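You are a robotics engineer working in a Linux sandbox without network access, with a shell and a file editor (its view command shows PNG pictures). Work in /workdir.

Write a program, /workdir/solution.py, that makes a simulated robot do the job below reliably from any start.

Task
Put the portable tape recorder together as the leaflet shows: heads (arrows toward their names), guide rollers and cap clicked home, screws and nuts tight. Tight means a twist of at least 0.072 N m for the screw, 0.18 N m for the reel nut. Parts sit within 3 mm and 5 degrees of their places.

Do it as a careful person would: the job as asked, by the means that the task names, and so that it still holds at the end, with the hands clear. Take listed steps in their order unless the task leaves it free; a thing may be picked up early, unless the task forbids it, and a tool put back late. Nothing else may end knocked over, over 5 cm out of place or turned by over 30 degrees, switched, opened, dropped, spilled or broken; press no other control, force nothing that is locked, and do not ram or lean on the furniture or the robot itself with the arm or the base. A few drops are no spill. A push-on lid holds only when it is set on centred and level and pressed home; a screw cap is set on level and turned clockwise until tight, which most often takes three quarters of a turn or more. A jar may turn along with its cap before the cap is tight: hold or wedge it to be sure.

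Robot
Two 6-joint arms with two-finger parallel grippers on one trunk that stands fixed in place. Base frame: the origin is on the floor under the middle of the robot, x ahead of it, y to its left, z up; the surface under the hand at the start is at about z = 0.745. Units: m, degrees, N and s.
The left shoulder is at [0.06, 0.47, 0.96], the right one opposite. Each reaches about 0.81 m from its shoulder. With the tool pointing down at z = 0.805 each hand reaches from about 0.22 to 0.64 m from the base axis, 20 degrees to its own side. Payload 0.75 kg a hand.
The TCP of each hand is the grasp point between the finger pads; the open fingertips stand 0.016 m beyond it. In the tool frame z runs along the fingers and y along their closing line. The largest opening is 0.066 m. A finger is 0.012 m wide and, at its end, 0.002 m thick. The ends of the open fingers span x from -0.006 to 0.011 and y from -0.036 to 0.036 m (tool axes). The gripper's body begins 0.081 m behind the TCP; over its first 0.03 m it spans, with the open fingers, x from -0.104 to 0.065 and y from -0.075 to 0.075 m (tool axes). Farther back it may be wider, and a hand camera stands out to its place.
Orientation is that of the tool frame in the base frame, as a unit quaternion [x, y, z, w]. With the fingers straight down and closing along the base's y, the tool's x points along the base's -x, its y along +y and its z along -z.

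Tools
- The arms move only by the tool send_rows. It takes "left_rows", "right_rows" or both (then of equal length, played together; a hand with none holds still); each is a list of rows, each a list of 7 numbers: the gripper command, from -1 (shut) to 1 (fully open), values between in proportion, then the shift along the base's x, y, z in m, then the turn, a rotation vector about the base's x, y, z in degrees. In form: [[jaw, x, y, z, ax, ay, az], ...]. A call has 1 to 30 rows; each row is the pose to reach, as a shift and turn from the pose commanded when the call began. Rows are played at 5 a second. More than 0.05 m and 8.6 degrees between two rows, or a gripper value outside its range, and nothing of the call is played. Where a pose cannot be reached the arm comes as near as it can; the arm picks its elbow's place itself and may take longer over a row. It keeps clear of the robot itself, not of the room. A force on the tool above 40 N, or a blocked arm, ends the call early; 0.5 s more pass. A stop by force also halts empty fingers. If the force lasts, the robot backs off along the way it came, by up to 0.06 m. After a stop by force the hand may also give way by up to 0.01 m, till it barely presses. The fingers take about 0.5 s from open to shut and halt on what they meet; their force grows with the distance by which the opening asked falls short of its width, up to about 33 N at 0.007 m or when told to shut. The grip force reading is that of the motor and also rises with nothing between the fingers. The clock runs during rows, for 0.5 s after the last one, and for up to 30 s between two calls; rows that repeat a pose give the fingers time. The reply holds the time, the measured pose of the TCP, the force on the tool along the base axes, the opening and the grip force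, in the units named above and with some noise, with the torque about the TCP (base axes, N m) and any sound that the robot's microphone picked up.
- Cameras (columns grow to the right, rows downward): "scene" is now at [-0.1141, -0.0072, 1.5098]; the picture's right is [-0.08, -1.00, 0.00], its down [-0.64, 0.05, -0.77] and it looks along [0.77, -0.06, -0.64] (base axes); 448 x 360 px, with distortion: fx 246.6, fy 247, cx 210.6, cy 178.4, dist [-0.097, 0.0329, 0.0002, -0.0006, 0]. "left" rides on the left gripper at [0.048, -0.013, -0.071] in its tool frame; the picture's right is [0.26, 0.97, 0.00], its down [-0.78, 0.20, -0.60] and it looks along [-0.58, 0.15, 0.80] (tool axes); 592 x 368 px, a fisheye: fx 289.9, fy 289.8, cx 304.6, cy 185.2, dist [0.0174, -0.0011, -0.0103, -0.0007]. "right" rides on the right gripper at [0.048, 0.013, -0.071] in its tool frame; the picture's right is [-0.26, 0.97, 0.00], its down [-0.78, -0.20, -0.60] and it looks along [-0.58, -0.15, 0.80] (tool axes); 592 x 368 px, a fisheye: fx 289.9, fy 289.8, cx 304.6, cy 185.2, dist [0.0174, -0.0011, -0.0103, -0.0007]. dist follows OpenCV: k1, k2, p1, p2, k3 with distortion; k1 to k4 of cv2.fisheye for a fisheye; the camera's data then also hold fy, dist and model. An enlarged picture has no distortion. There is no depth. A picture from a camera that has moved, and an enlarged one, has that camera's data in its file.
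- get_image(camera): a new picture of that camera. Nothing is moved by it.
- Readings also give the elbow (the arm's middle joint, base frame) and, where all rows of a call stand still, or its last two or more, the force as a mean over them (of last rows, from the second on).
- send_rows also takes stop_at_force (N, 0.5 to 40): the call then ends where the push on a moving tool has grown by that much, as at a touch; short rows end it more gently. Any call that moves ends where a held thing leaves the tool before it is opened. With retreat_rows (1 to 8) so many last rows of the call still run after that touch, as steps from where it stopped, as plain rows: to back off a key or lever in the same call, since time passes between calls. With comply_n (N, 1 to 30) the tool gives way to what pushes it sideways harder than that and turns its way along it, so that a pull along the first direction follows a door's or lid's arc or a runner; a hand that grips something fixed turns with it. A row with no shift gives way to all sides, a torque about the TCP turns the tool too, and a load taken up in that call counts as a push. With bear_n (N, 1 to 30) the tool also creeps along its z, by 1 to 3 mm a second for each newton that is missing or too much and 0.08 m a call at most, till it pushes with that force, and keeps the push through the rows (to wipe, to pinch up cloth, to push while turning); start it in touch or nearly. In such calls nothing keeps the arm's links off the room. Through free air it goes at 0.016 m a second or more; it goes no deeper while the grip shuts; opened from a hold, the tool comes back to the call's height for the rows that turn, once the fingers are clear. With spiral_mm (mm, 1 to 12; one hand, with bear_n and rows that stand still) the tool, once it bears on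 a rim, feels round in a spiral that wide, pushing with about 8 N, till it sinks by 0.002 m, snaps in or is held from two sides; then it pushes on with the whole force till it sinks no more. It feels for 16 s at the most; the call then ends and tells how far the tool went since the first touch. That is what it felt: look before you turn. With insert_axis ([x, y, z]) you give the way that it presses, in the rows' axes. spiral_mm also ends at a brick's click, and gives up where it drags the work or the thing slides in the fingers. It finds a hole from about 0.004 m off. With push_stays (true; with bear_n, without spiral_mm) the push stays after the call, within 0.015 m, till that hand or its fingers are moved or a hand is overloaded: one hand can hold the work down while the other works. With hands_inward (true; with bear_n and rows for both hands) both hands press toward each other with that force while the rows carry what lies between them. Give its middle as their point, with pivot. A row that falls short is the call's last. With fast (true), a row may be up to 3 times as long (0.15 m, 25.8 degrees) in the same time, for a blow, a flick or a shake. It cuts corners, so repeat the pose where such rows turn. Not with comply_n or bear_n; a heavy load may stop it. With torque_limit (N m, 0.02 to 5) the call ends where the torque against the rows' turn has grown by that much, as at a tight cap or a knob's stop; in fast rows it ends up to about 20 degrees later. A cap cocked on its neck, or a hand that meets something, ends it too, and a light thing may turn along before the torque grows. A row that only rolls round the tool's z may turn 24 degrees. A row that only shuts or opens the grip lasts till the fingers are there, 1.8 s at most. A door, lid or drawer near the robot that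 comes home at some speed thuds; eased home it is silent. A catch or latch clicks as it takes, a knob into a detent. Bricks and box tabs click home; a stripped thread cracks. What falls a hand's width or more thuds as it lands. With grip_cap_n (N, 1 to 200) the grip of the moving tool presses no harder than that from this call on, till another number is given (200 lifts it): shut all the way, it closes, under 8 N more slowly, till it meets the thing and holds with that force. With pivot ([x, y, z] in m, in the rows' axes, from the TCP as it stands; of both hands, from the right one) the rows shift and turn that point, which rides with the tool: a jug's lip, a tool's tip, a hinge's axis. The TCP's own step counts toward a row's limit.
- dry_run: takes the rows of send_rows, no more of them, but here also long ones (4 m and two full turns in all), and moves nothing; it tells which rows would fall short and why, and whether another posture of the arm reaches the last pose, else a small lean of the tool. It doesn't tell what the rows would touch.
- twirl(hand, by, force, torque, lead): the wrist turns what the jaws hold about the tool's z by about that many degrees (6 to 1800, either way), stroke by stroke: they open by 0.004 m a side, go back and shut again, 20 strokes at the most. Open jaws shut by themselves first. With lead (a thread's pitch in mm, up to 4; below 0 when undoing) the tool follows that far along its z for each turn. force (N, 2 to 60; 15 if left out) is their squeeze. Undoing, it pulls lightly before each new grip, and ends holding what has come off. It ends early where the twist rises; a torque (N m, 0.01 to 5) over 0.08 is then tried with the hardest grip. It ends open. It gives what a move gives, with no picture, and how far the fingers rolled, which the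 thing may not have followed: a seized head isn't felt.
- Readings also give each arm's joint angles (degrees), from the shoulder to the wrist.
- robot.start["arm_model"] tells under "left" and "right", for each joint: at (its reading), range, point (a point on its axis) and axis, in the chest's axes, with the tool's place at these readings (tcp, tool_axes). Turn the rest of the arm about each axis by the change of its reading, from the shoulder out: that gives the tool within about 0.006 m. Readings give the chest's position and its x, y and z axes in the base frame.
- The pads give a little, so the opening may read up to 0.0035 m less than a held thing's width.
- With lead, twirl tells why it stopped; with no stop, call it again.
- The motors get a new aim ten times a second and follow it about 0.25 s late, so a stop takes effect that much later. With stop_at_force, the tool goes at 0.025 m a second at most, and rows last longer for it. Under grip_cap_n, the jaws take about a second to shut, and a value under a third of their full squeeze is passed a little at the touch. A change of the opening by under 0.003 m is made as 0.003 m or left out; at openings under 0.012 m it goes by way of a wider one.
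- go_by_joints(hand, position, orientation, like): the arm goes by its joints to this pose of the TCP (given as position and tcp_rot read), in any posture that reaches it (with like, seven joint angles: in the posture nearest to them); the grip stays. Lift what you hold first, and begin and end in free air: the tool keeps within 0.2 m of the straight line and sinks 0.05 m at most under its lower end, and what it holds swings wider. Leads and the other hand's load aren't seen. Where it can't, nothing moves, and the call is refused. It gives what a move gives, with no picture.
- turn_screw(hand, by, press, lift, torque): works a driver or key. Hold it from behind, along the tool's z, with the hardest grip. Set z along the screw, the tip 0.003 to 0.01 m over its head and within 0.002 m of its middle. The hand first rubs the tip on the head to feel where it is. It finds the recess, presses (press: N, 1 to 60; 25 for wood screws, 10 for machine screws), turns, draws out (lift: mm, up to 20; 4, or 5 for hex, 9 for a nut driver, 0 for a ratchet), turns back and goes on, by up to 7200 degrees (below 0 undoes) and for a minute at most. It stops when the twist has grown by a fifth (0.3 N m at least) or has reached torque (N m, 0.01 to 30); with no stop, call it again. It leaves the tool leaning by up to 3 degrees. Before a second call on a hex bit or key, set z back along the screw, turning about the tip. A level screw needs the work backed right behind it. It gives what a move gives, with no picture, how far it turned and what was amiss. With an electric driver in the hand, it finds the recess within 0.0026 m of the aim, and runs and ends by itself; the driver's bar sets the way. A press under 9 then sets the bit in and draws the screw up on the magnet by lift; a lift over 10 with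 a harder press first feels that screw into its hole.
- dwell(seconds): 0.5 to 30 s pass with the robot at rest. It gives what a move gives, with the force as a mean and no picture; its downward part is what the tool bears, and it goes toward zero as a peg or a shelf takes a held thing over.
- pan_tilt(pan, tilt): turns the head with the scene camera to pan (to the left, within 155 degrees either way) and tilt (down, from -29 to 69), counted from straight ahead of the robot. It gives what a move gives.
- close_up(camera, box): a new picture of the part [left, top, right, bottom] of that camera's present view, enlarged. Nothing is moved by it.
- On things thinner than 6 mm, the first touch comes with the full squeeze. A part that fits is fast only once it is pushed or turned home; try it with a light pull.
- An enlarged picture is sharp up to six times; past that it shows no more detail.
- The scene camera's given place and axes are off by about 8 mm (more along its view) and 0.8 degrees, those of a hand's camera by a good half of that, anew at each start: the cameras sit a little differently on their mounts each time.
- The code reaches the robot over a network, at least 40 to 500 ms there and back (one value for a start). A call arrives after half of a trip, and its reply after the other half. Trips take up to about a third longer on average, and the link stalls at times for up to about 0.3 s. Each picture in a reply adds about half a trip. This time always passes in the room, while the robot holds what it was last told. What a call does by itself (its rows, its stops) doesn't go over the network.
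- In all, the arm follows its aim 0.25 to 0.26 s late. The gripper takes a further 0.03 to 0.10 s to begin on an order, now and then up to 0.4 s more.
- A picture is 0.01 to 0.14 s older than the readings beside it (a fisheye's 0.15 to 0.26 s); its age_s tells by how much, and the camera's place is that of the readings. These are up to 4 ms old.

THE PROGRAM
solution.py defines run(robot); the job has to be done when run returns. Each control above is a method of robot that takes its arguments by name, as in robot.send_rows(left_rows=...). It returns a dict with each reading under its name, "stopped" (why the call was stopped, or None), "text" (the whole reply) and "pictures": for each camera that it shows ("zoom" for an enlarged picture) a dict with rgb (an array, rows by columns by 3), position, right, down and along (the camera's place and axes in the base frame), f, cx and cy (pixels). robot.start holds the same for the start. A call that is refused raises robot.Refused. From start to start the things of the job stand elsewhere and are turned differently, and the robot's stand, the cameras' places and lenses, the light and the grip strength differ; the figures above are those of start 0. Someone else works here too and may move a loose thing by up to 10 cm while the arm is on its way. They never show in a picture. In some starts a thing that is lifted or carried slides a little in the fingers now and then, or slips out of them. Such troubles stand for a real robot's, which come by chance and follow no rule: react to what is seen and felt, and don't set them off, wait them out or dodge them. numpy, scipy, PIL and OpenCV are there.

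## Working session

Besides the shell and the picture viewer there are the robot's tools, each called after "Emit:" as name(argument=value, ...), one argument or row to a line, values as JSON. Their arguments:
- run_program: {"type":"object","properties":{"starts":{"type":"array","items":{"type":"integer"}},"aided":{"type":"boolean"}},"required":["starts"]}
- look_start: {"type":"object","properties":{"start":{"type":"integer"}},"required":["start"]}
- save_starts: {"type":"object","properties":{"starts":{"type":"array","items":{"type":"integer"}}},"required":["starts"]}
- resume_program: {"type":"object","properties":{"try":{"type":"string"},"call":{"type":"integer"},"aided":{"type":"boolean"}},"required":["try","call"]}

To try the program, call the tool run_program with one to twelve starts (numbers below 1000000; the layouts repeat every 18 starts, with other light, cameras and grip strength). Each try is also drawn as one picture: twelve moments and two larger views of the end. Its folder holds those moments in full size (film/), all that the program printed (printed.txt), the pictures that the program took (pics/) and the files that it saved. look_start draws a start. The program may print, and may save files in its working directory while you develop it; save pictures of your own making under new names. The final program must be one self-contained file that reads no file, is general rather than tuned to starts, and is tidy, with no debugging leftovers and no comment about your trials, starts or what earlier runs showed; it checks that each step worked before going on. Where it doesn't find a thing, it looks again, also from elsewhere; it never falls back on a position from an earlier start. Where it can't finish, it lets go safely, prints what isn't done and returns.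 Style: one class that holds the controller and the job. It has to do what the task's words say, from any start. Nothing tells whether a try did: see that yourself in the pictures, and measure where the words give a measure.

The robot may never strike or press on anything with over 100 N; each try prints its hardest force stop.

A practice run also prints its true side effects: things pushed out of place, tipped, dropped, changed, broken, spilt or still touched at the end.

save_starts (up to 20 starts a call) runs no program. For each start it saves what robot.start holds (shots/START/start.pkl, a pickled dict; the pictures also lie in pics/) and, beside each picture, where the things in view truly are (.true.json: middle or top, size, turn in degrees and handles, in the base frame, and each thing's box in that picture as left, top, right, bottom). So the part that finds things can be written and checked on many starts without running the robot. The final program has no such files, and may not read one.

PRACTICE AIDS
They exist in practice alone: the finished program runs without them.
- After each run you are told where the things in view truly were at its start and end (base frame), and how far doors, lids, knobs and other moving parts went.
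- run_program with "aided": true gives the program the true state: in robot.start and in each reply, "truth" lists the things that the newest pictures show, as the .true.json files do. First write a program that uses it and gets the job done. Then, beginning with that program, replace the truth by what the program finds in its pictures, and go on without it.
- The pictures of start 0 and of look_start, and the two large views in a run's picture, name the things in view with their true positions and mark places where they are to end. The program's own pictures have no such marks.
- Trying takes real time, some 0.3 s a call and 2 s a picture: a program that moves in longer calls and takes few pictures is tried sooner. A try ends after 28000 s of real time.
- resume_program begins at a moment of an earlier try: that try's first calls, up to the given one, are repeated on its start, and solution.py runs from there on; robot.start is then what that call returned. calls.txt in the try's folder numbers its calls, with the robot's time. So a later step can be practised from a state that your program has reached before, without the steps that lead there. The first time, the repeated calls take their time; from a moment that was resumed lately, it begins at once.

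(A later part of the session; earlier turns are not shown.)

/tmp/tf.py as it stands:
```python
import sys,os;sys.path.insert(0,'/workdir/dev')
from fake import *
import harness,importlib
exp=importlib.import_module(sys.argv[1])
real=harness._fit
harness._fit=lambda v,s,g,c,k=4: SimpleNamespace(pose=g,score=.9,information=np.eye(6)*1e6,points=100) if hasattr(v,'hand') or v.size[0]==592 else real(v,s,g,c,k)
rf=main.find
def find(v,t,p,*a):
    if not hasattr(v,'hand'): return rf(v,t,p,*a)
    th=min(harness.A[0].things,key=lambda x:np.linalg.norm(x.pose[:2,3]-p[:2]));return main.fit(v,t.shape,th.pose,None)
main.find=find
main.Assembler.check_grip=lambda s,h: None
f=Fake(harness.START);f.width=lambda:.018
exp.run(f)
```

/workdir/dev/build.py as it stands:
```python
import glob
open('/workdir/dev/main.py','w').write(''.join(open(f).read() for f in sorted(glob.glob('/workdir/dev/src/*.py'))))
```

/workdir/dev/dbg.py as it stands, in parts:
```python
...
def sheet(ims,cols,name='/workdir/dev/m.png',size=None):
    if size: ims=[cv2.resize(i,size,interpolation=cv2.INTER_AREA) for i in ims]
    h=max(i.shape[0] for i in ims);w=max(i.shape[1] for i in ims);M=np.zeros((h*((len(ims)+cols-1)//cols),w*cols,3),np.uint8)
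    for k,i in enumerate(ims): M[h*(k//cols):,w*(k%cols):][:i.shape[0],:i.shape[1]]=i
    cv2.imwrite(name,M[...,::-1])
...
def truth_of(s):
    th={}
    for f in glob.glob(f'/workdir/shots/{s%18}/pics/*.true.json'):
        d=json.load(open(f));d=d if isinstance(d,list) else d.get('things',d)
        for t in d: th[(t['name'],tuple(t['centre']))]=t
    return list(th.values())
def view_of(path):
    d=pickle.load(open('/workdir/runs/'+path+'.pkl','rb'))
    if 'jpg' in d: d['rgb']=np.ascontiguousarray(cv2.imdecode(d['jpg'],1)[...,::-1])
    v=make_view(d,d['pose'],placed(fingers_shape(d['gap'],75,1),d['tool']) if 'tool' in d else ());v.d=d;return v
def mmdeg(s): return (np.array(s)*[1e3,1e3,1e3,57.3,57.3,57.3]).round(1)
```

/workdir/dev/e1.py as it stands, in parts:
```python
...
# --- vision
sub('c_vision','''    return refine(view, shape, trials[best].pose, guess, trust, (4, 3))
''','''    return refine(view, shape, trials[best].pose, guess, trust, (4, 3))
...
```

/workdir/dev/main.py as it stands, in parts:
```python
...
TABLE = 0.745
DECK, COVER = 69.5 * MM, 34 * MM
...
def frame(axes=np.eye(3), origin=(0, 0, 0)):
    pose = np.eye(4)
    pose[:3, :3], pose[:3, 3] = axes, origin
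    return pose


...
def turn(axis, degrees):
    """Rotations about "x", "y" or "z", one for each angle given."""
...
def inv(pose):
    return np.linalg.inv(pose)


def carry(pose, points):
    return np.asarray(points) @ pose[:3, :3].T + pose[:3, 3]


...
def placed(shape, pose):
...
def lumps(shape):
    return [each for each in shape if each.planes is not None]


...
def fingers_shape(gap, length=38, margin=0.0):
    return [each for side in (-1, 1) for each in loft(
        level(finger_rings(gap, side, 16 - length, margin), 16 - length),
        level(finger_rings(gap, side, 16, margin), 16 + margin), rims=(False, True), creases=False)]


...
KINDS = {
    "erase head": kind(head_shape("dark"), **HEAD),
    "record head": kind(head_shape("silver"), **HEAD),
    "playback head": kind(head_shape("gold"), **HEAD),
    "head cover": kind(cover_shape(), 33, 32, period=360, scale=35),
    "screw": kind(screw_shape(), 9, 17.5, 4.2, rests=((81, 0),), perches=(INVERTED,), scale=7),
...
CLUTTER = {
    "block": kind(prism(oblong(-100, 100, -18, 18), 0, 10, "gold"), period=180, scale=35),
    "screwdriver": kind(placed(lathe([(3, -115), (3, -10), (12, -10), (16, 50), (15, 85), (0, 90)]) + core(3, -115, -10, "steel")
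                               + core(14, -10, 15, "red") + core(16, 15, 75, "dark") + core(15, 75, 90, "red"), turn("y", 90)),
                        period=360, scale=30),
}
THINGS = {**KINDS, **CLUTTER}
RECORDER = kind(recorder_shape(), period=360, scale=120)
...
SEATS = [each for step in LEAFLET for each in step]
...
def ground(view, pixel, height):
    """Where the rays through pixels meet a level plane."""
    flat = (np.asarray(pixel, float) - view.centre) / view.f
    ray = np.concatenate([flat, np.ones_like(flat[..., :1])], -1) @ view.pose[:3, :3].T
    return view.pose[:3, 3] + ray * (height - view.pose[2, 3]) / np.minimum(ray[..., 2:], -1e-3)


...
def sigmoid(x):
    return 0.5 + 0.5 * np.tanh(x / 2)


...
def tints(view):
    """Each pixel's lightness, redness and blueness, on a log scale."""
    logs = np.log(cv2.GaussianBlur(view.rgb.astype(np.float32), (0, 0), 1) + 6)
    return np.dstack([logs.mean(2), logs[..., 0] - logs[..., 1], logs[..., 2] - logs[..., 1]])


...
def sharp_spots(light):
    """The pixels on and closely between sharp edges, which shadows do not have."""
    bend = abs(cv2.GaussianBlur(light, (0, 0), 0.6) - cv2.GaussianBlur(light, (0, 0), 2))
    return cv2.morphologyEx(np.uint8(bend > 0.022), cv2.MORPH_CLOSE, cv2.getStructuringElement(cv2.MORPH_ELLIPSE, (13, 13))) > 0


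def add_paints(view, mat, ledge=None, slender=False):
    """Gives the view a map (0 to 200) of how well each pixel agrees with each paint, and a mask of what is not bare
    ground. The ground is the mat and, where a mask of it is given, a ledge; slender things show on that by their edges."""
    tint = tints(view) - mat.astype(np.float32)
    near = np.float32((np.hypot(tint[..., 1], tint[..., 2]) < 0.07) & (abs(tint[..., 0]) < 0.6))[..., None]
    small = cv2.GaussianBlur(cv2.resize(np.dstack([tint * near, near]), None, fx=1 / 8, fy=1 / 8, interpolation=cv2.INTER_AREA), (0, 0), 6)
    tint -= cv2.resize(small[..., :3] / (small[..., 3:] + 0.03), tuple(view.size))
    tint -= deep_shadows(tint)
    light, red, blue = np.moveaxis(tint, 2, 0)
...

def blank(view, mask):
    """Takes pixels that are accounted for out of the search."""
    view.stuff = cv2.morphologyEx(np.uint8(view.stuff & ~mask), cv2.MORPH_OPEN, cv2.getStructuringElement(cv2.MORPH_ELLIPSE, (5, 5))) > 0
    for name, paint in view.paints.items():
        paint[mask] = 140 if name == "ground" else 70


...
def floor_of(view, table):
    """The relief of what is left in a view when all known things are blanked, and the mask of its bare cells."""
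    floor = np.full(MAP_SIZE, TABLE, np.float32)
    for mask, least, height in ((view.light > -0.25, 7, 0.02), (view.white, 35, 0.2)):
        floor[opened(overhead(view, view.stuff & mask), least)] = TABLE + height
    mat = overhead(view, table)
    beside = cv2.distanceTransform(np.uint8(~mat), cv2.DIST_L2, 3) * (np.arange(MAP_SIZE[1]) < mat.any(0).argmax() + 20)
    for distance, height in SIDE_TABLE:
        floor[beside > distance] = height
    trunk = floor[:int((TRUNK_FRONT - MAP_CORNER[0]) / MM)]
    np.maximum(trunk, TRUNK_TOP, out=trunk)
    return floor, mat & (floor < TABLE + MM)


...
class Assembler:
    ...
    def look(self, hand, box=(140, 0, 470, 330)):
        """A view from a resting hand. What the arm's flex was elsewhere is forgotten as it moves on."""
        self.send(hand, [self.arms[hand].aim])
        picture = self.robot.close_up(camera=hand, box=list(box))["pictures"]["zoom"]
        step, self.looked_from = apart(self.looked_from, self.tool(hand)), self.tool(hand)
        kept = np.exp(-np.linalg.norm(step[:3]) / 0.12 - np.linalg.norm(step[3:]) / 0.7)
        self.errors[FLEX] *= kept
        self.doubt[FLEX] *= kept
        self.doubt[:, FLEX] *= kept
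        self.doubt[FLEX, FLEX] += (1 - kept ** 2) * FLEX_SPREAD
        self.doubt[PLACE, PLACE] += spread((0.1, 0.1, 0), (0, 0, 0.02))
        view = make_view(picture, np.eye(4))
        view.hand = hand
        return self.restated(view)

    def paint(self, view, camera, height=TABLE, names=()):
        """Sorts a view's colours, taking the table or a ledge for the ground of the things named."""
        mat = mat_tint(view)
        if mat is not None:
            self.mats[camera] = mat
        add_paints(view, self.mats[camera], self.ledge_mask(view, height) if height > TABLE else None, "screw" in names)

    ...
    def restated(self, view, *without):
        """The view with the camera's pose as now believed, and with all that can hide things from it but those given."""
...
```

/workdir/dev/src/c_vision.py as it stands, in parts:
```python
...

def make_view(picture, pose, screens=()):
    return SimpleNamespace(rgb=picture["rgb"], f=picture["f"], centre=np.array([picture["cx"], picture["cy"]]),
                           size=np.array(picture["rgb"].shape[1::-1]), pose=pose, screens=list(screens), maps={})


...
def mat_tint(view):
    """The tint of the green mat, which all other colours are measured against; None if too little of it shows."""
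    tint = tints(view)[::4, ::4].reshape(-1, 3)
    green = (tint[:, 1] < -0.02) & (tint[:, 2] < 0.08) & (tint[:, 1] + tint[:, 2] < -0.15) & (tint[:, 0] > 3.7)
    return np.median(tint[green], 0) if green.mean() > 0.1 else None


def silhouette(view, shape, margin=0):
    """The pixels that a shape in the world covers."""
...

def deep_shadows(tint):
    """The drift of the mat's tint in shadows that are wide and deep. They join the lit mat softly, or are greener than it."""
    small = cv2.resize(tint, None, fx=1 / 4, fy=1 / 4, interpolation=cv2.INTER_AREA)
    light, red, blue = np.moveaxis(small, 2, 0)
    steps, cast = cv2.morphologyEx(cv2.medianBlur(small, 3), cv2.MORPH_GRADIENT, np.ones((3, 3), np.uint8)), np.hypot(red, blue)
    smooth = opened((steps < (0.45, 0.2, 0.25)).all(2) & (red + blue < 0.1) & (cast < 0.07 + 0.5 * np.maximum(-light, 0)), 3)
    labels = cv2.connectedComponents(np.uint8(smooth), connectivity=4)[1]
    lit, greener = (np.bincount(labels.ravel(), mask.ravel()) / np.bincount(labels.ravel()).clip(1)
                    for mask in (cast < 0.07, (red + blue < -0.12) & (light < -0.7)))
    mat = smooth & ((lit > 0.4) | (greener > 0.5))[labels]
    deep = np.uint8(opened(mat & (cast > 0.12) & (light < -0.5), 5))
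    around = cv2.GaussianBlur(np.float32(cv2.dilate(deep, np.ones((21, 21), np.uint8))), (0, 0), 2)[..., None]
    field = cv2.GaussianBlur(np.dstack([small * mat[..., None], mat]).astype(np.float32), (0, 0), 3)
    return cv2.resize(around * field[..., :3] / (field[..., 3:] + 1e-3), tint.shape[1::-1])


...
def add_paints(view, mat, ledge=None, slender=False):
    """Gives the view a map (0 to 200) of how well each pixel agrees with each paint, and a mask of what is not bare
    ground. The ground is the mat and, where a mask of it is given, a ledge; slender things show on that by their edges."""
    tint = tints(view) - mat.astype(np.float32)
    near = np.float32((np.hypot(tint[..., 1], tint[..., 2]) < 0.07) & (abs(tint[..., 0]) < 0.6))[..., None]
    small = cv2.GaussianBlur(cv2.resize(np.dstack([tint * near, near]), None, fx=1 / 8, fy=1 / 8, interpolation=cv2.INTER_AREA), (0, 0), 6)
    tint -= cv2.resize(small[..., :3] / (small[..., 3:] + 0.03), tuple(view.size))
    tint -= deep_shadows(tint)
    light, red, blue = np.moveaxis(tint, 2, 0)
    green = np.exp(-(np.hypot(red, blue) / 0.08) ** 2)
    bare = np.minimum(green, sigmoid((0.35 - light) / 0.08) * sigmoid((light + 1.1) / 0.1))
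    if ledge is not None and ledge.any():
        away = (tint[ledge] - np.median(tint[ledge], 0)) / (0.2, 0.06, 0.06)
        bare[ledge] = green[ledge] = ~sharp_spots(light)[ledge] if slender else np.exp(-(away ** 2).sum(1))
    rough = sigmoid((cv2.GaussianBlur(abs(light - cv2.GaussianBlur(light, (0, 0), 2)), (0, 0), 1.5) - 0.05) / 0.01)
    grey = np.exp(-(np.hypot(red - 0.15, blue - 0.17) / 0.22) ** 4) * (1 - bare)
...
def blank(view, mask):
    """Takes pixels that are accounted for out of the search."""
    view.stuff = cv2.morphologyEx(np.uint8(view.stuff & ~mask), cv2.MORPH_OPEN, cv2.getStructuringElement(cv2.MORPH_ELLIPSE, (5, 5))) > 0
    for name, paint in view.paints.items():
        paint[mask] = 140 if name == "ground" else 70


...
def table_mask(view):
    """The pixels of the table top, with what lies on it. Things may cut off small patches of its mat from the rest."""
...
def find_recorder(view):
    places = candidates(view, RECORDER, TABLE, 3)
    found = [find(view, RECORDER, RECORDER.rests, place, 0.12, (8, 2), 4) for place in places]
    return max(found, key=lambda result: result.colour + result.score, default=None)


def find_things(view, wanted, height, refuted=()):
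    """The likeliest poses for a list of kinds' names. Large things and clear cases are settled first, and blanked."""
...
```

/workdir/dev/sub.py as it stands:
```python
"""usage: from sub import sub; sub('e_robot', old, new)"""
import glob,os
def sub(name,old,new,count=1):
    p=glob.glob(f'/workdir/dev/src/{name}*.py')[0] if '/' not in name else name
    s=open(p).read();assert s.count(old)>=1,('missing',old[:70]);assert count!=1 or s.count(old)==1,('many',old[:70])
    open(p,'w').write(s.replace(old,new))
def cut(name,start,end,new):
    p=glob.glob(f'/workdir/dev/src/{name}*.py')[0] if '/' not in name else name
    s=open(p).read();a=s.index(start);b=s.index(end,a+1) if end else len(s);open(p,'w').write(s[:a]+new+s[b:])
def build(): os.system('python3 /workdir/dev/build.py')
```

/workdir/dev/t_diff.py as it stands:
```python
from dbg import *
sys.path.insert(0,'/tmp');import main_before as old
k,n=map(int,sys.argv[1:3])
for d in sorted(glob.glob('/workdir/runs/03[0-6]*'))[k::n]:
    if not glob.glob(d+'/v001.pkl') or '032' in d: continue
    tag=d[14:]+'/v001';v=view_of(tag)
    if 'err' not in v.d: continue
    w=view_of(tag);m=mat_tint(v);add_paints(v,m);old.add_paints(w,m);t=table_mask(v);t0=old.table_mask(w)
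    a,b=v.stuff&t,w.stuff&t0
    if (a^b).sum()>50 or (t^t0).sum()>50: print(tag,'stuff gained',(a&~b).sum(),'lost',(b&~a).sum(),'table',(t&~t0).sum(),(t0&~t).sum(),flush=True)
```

View /workdir/dev/m.png

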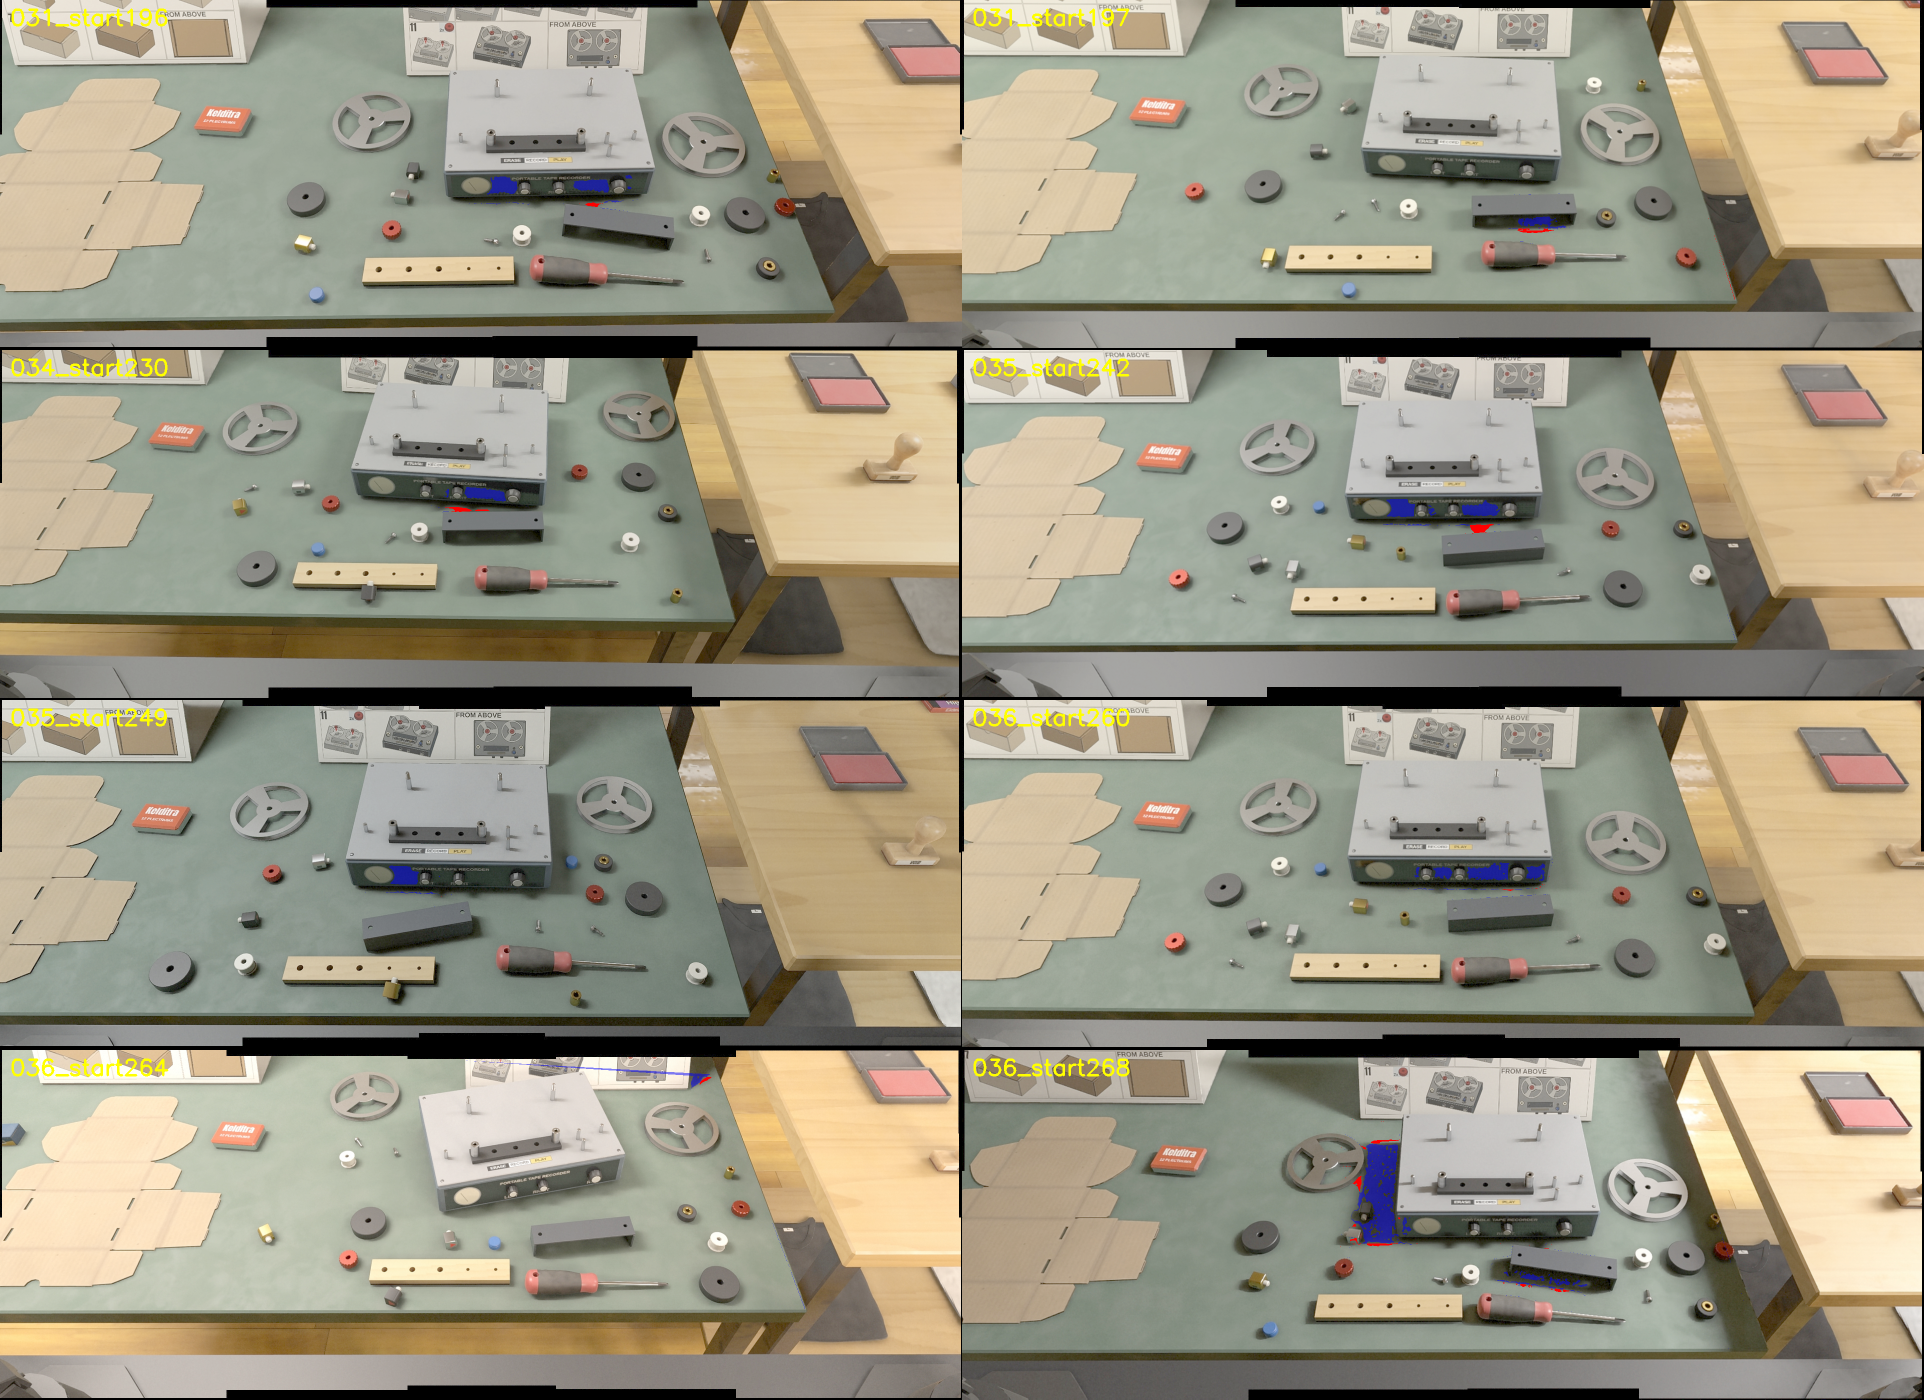

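```bash
cd /workdir/dev; cat > ed_tmp.py <<'E'
from sub import *
sub('c_vision','''def deep_shadows(tint):
    """The drift of the mat's tint in shadows that are wide and deep. They join the lit mat softly, or are greener than it."""''','''def deep_shadows(tint, afar):
    """The drift of the mat's tint in shadows that are wide and deep. They join the lit mat without a sharp edge, or,
    seen from afar, are greener than it and larger than any part."""''')
sub('c_vision','''    lit, greener = (np.bincount(labels.ravel(), mask.ravel()) / np.bincount(labels.ravel()).clip(1)
                    for mask in (cast < 0.07, (red + blue < -0.12) & (light < -0.7)))
    mat = smooth & ((lit > 0.4) | (greener > 0.5))[labels]
''','''    area, lit, greener = (np.bincount(labels.ravel(), mask.ravel())
                          for mask in (smooth, cast < 0.07, (red + blue < -0.12) & (light < -0.7)))
    mat = smooth & ((lit > 0.4 * area) | afar & (greener > np.maximum(0.5 * area, 250)))[labels]
''')
sub('c_vision','tint -= deep_shadows(tint)','tint -= deep_shadows(tint, view.hand is None)')
sub('c_vision','''def make_view(picture, pose, screens=()):
    return SimpleNamespace(rgb=picture["rgb"], f=picture["f"], centre=np.array([picture["cx"], picture["cy"]]),
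                           size=np.array(picture["rgb"].shape[1::-1]), pose=pose, screens=list(screens), maps={})''','''def make_view(picture, pose, hand=None):
    return SimpleNamespace(rgb=picture["rgb"], f=picture["f"], centre=np.array([picture["cx"], picture["cy"]]),
                           size=np.array(picture["rgb"].shape[1::-1]), pose=pose, hand=hand, screens=[], maps={})''')
sub('e_robot','''        view = make_view(picture, np.eye(4))
        view.hand = hand
        return self.restated(view)''','''        return self.restated(make_view(picture, np.eye(4), hand))''')
build()
E
python3 ed_tmp.py; grep -n "make_view" src/*.py harness.py fake.py tf.py
python3 - <<'E'
s=open('/workdir/dev/dbg.py').read()
s=s.replace("v=make_view(d,d['pose'],placed(fingers_shape(d['gap'],75,1),d['tool']) if 'tool' in d else ());v.d=d;return v","v=make_view(d,d['pose'],'right' if 'tool' in d else None);v.screens=placed(fingers_shape(d['gap'],75,1),d['tool']) if 'tool' in d else [];v.d=d;return v")
open('/workdir/dev/dbg.py','w').write(s)
E
(python3 t_diff.py 0 2 > /tmp/d0 & python3 t_diff.py 1 2 > /tmp/d1; wait); cat /tmp/d0 /tmp/d1 | sort
```

```text
src/c_vision.py:6:def make_view(picture, pose, hand=None):
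src/e_robot.py:301:        return self.restated(make_view(picture, np.eye(4), hand))
src/e_robot.py:357:        dark = make_view(dict(rgb=np.minimum(view.rgb, np.uint8(np.percentile(view.rgb, 60) * 0.6)), f=view.f,
src/e_robot.py:389:        whole = make_view(picture, camera_pose(picture))
src/e_robot.py:395:        view = make_view(picture, camera_pose(picture))
033_start204/v001 stuff gained 66 lost 1 table 128 0
035_start237/v001 stuff gained 633 lost 15630 table 25 0
036_start268/v001 stuff gained 819 lost 10760 table 0 293
```

```bash
cd /workdir/dev; cat > t_surv2.py <<'E'
from dbg import *
def survey(tag):
    v=view_of(tag+'/v001');add_paints(v,mat_tint(v));v.table=table_mask(v);blank(v,~v.table)
    R=find_recorder(v).pose;T=truth_of(int(tag.split('start')[1]));rec=[t for t in T if 'tape' in t['name']][0]
    W=frame(turn('z',rec['yaw'])[:3,:3],(0,0,0));W[:3,3]=np.array(rec['centre'])-W[:3,:3]@RECORDER.middle;W[2,3]=TABLE+DECK
    v.pose=W@inv(R)@v.pose;blank(v,silhouette(v,placed(lumps(RECORDER.shape),W),3))
    found=find_things(v,[x.name for x in SEATS]+list(CLUTTER),TABLE);out=[]
    for n,f in found:
        k=THINGS[n];c=carry(f.pose,k.middle);t=min([t for t in T if t['name']==n],key=lambda t:np.linalg.norm(c[:2]-t['centre'][:2]),default=None)
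        e=np.linalg.norm(c[:2]-t['centre'][:2])*1e3 if t else 0
        if e>12 and n in KINDS and (sum(x['name']==n for x in T)==sum(x.name==n for x in SEATS)) or f.merit<1.12: out.append(f'{n}:{f.merit:.2f}/{e:.0f}@{(c[:2]*1e3).round()}')
    miss=Counter([x.name for x in SEATS])-Counter(n for n,f in found)
    print(tag,len(found),*out,'MISSING' if miss else '',*miss,flush=True)
for tag in sys.argv[1:]: survey(tag)
E
(python3 t_surv2.py 035_start237 036_start260 036_start255 > /tmp/d0 & python3 t_surv2.py 036_start268 035_start242 031_start196 > /tmp/d1; wait); cat /tmp/d0 /tmp/d1; grep -h things ../runs/036*/log.txt | awk '{n=0; for(i=4;i<=NF;i++){split($i,a,":"); n++; if(a[2]<1.12) printf "%s ",$i}; print "|",n}'
```

```text
035_start237 18 guide roller:1.08/5@[ 348. -384.] screw:1.02/6@[ 306. -376.] MISSING reel table
036_start260 19 
036_start255 19 
036_start268 17 head cover:1.10/6@[ 344. -160.] screwdriver:1.07/0@[ 271. -121.] empty reel:1.07/16@[553. 221.] reel nut:1.11/0@[ 378. -408.] record head:1.09/41@[450. 136.] pinch roller:1.00/8@[ 281. -355.] capstan sleeve:0.98/417@[328. -10.] MISSING erase head reel table
035_start242 19 erase head:1.08/3@[352. 299.] 
031_start196 19 
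| 19
| 19
| 19
| 19
| 19
scver:1.04 | 19
| 19
renut:1.10 reead:1.09 piler:1.04 | 19
| 19
| 19
eread:0.99 | 19
scver:1.08 emeel:0.99 piler:1.04 caeve:0.99 reead:0.94 | 17
```

```bash
cd /workdir/dev; cat > t_edge2.py <<'E'
from dbg import *
ims=[]
for p in sys.argv[1:]:
    v=view_of(p+'/v001');add_paints(v,mat_tint(v),None,False);t=table_mask(v);blank(v,~t)
    im=(np.sqrt(v.rgb/255)*255).astype(np.uint8);a=im.copy()
    cv2.drawContours(a,cv2.findContours(np.uint8(t),0,1)[0],-1,(255,0,0),1)
    b=np.uint8(np.dstack([v.stuff*255,v.paints['dark'],v.paints['ground']]))
    ims+=[x[130:680,600:1700] for x in (a,b)]
sheet([cv2.resize(i,None,fx=.85,fy=.85,interpolation=cv2.INTER_AREA) for i in ims],2)
E
python3 t_edge2.py 036_start268 035_start237 033_start204
```

```text
(no output)
```

View /workdir/dev/m.png

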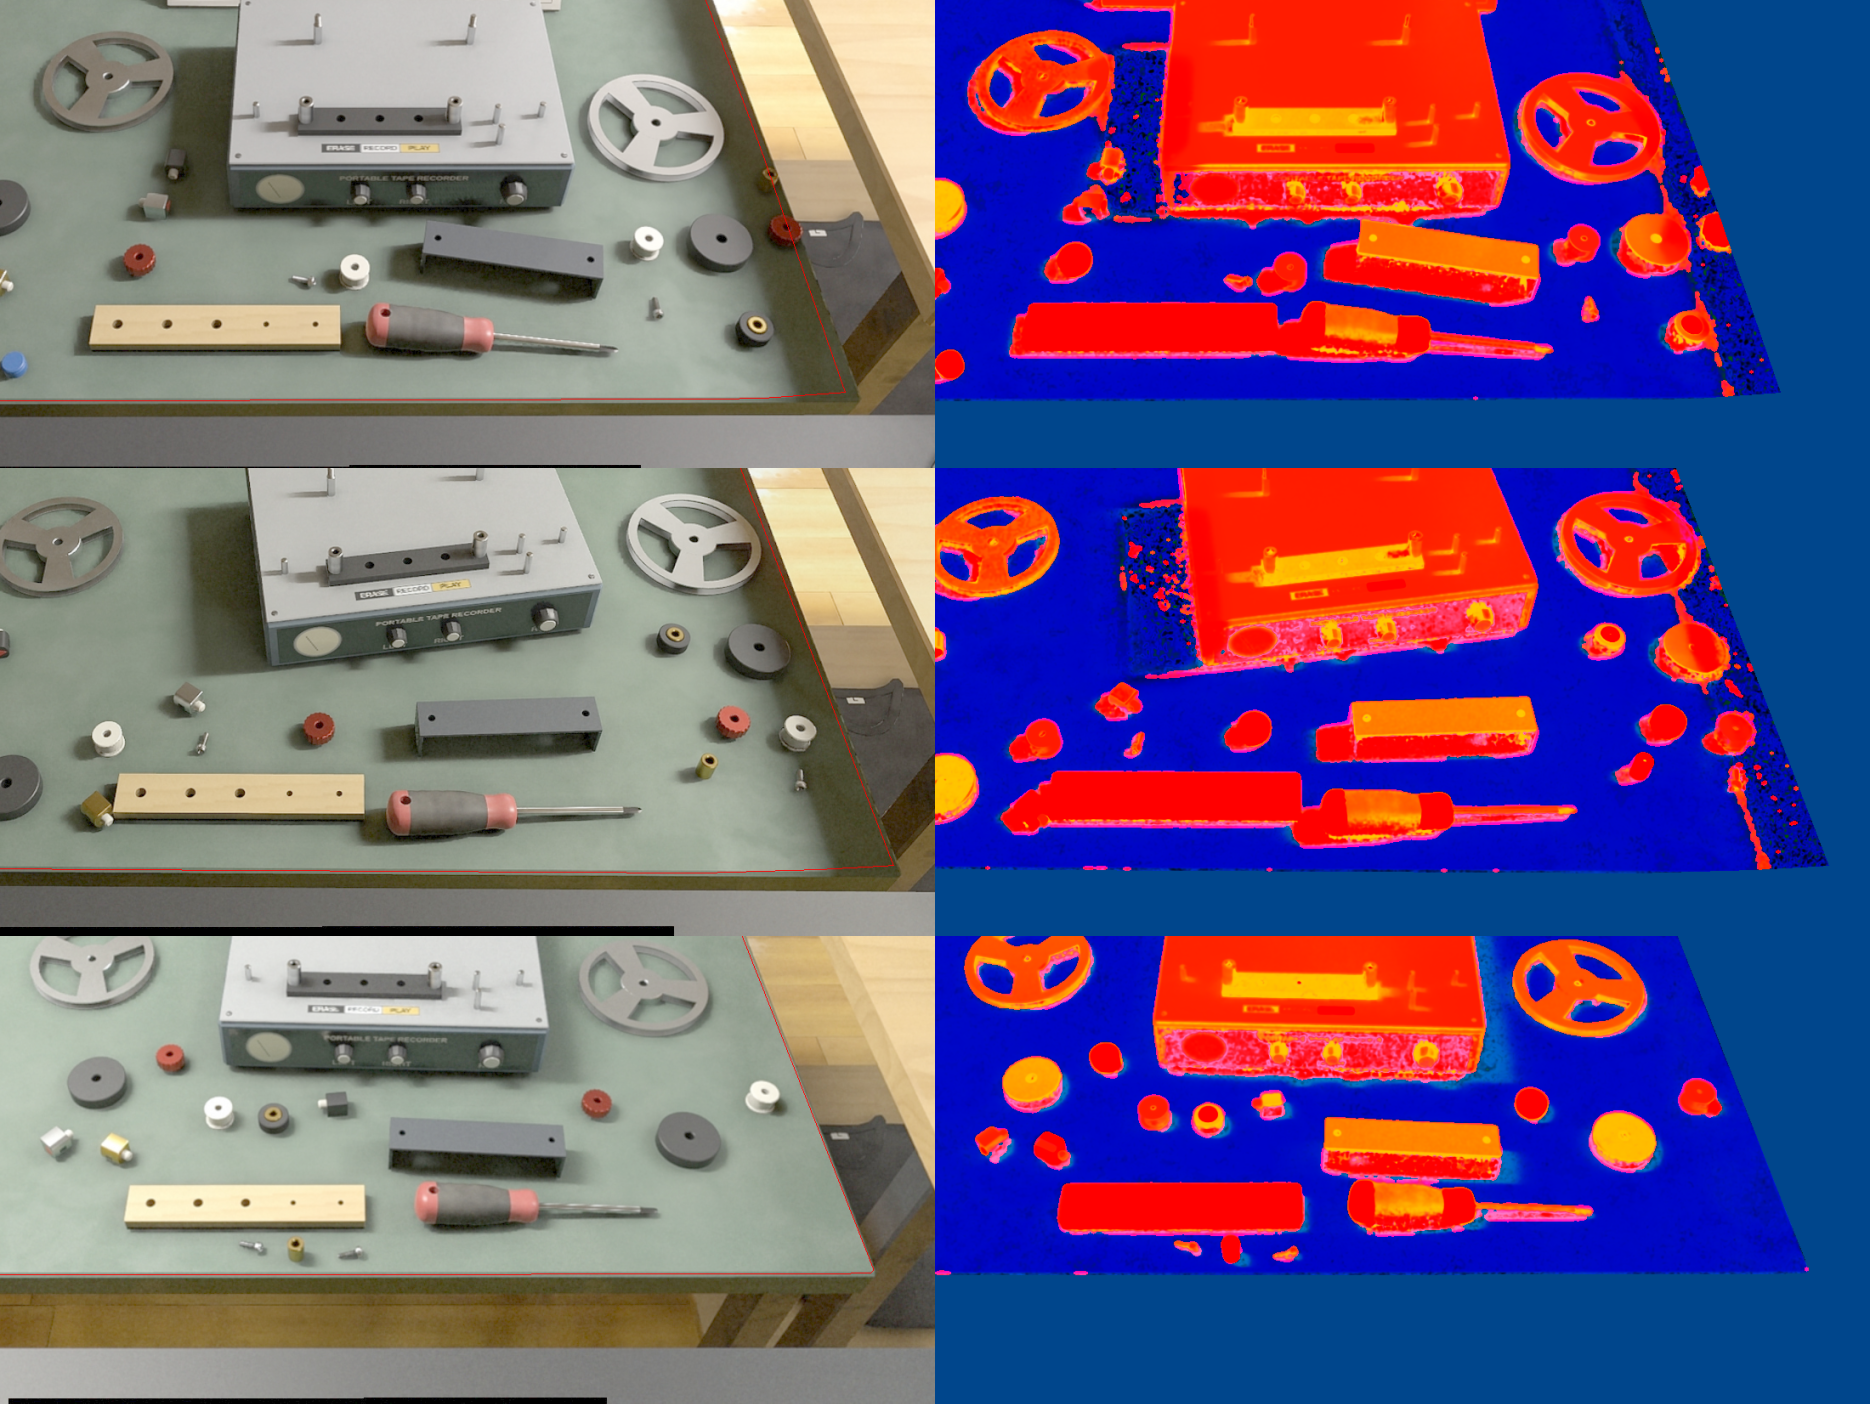

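```bash
cd /workdir/dev; cp main.py /tmp/main_mid.py; cat > ed_tmp.py <<'E'
from sub import *
cut('c_vision','def add_paints(view, mat,','def blank(view, mask):','''def paints_of(tint, green, bare, rough, glare):
    """How well (0 to 1) each pixel agrees with each paint."""
    light, red, blue = np.moveaxis(tint, 2, 0)
    grey = np.exp(-(np.hypot(red - 0.15, blue - 0.17) / 0.22) ** 4) * (1 - bare)
    dim, bright = sigmoid((-0.3 - light) / 0.12), sigmoid((light - 0.3) / 0.1)
    yellow = sigmoid((red - blue - 0.3) / 0.06) * sigmoid((-blue - 0.4 * red + 0.05) / 0.06)
    mirror = np.maximum(0.15 + 0.5 * (1 - bare), 0.7 * rough)
    return {
        "ground": green, "gap": np.maximum(green, 0.5), "white": grey * (0.5 - 0.3 * dim + 0.5 * bright), "deck": grey * (1 - dim),
        "dark": np.maximum(grey * (0.45 + 0.55 * dim) * (1 - 0.7 * bright), 0.6 * dim * green), "bright": grey * bright,
        "steel": np.maximum(grey, mirror), "silver": np.maximum(grey * (1 - 0.5 * dim), mirror + 0.15 * green),
        "gold": np.maximum.reduce([yellow, 0.5 * grey * bright, 0.9 * glare]), "red": sigmoid((red - 0.45) / 0.07) * (1 - yellow),
        "blue": sigmoid((blue - red - 0.45) / 0.08), "slate": np.exp(-(np.hypot(red - 0.09, blue - 0.19) / 0.11) ** 4)}


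def add_paints(view, mat, ledge=None, slender=False):
    """Gives the view a map (0 to 200) for each paint, and a mask of what is not bare ground. The ground is the mat and,
    where a mask of it is given, a ledge; slender things show on that by their edges. A thing may stand out of a shadow."""
    tint = tints(view) - mat.astype(np.float32)
    near = np.float32((np.hypot(tint[..., 1], tint[..., 2]) < 0.07) & (abs(tint[..., 0]) < 0.6))[..., None]
    small = cv2.GaussianBlur(cv2.resize(np.dstack([tint * near, near]), None, fx=1 / 8, fy=1 / 8, interpolation=cv2.INTER_AREA), (0, 0), 6)
    tint -= cv2.resize(small[..., :3] / (small[..., 3:] + 0.03), tuple(view.size))
    shadow = deep_shadows(tint, view.hand is None)
    shade = shadow * (tint[..., :1] / np.minimum(shadow[..., :1], -0.05)).clip(0, 2)
    light, red, blue = np.moveaxis(tint - shade, 2, 0)
    green = np.exp(-(np.hypot(red, blue) / (0.08 + 0.03 * abs(shade[..., 0]))) ** 2)
    bare = np.minimum(green, sigmoid((0.35 - light) / 0.08) * sigmoid((light + 1.1) / 0.1))
    if ledge is not None and ledge.any():
        away = (tint[ledge] - np.median(tint[ledge], 0)) / (0.2, 0.06, 0.06)
        bare[ledge] = green[ledge] = ~sharp_spots(tint[..., 0])[ledge] if slender else np.exp(-(away ** 2).sum(1))
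    rough = sigmoid((cv2.GaussianBlur(abs(light - cv2.GaussianBlur(light, (0, 0), 2)), (0, 0), 1.5) - 0.05) / 0.01)
    glare = sigmoid((view.rgb[..., 1].astype(np.float32) - 225) / 8)
    lit, shaded = (paints_of(each, green, bare, rough, glare) for each in (tint, tint - shadow))
    view.paints = {name: np.uint8(200 * np.maximum(lit[name], shaded[name])) for name in lit}
    view.stuff = cv2.GaussianBlur(bare * (1 - 0.8 * rough), (0, 0), 1.2) < 0.45
    view.lit_mat, view.light = (green > 0.5) & (light > -0.6), np.float16(tint - shadow)[..., 0]


''')
sub('c_vision','(view.white, 35, 0.2)','(view.paints["bright"] > 100, 35, 0.2)')
build()
E
python3 ed_tmp.py; grep -n "\.white\|\.light" src/*.py; python3 t_edge2.py 036_start268 035_start237 033_start204 & (python3 t_surv2.py 035_start237 033_start204 > /tmp/d0 & python3 t_surv2.py 036_start268  > /tmp/d1; wait); wait; cat /tmp/d0 /tmp/d1
```

```text
src/c_vision.py:315:    view.lit_mat, view.light = (green > 0.5) & (light > -0.6), np.float16(tint - shadow)[..., 0]
src/c_vision.py:443:    for mask, least, height in ((view.light > -0.25, 7, 0.02), (view.paints["bright"] > 100, 35, 0.2)):
src/c_vision.py:464:    upper, lower, *foot = cv2.remap(np.float32(view.light), np.float32(spots).reshape(6, -1, 2), None, cv2.INTER_LINEAR)[:, shown]
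src/c_vision.py:473:    return sigmoid(sense * (np.percentile(np.float32(view.light[body]), 25) + 0.68) / 0.12) if sense and body.any() else 0
035_start237 18 MISSING reel table
033_start204 18 screw:1.10/4@[294.  -2.] 
036_start268 17 head cover:1.10/6@[ 344. -160.] record head:1.12/41@[450. 136.] capstan sleeve:0.98/417@[328. -10.] MISSING erase head
```

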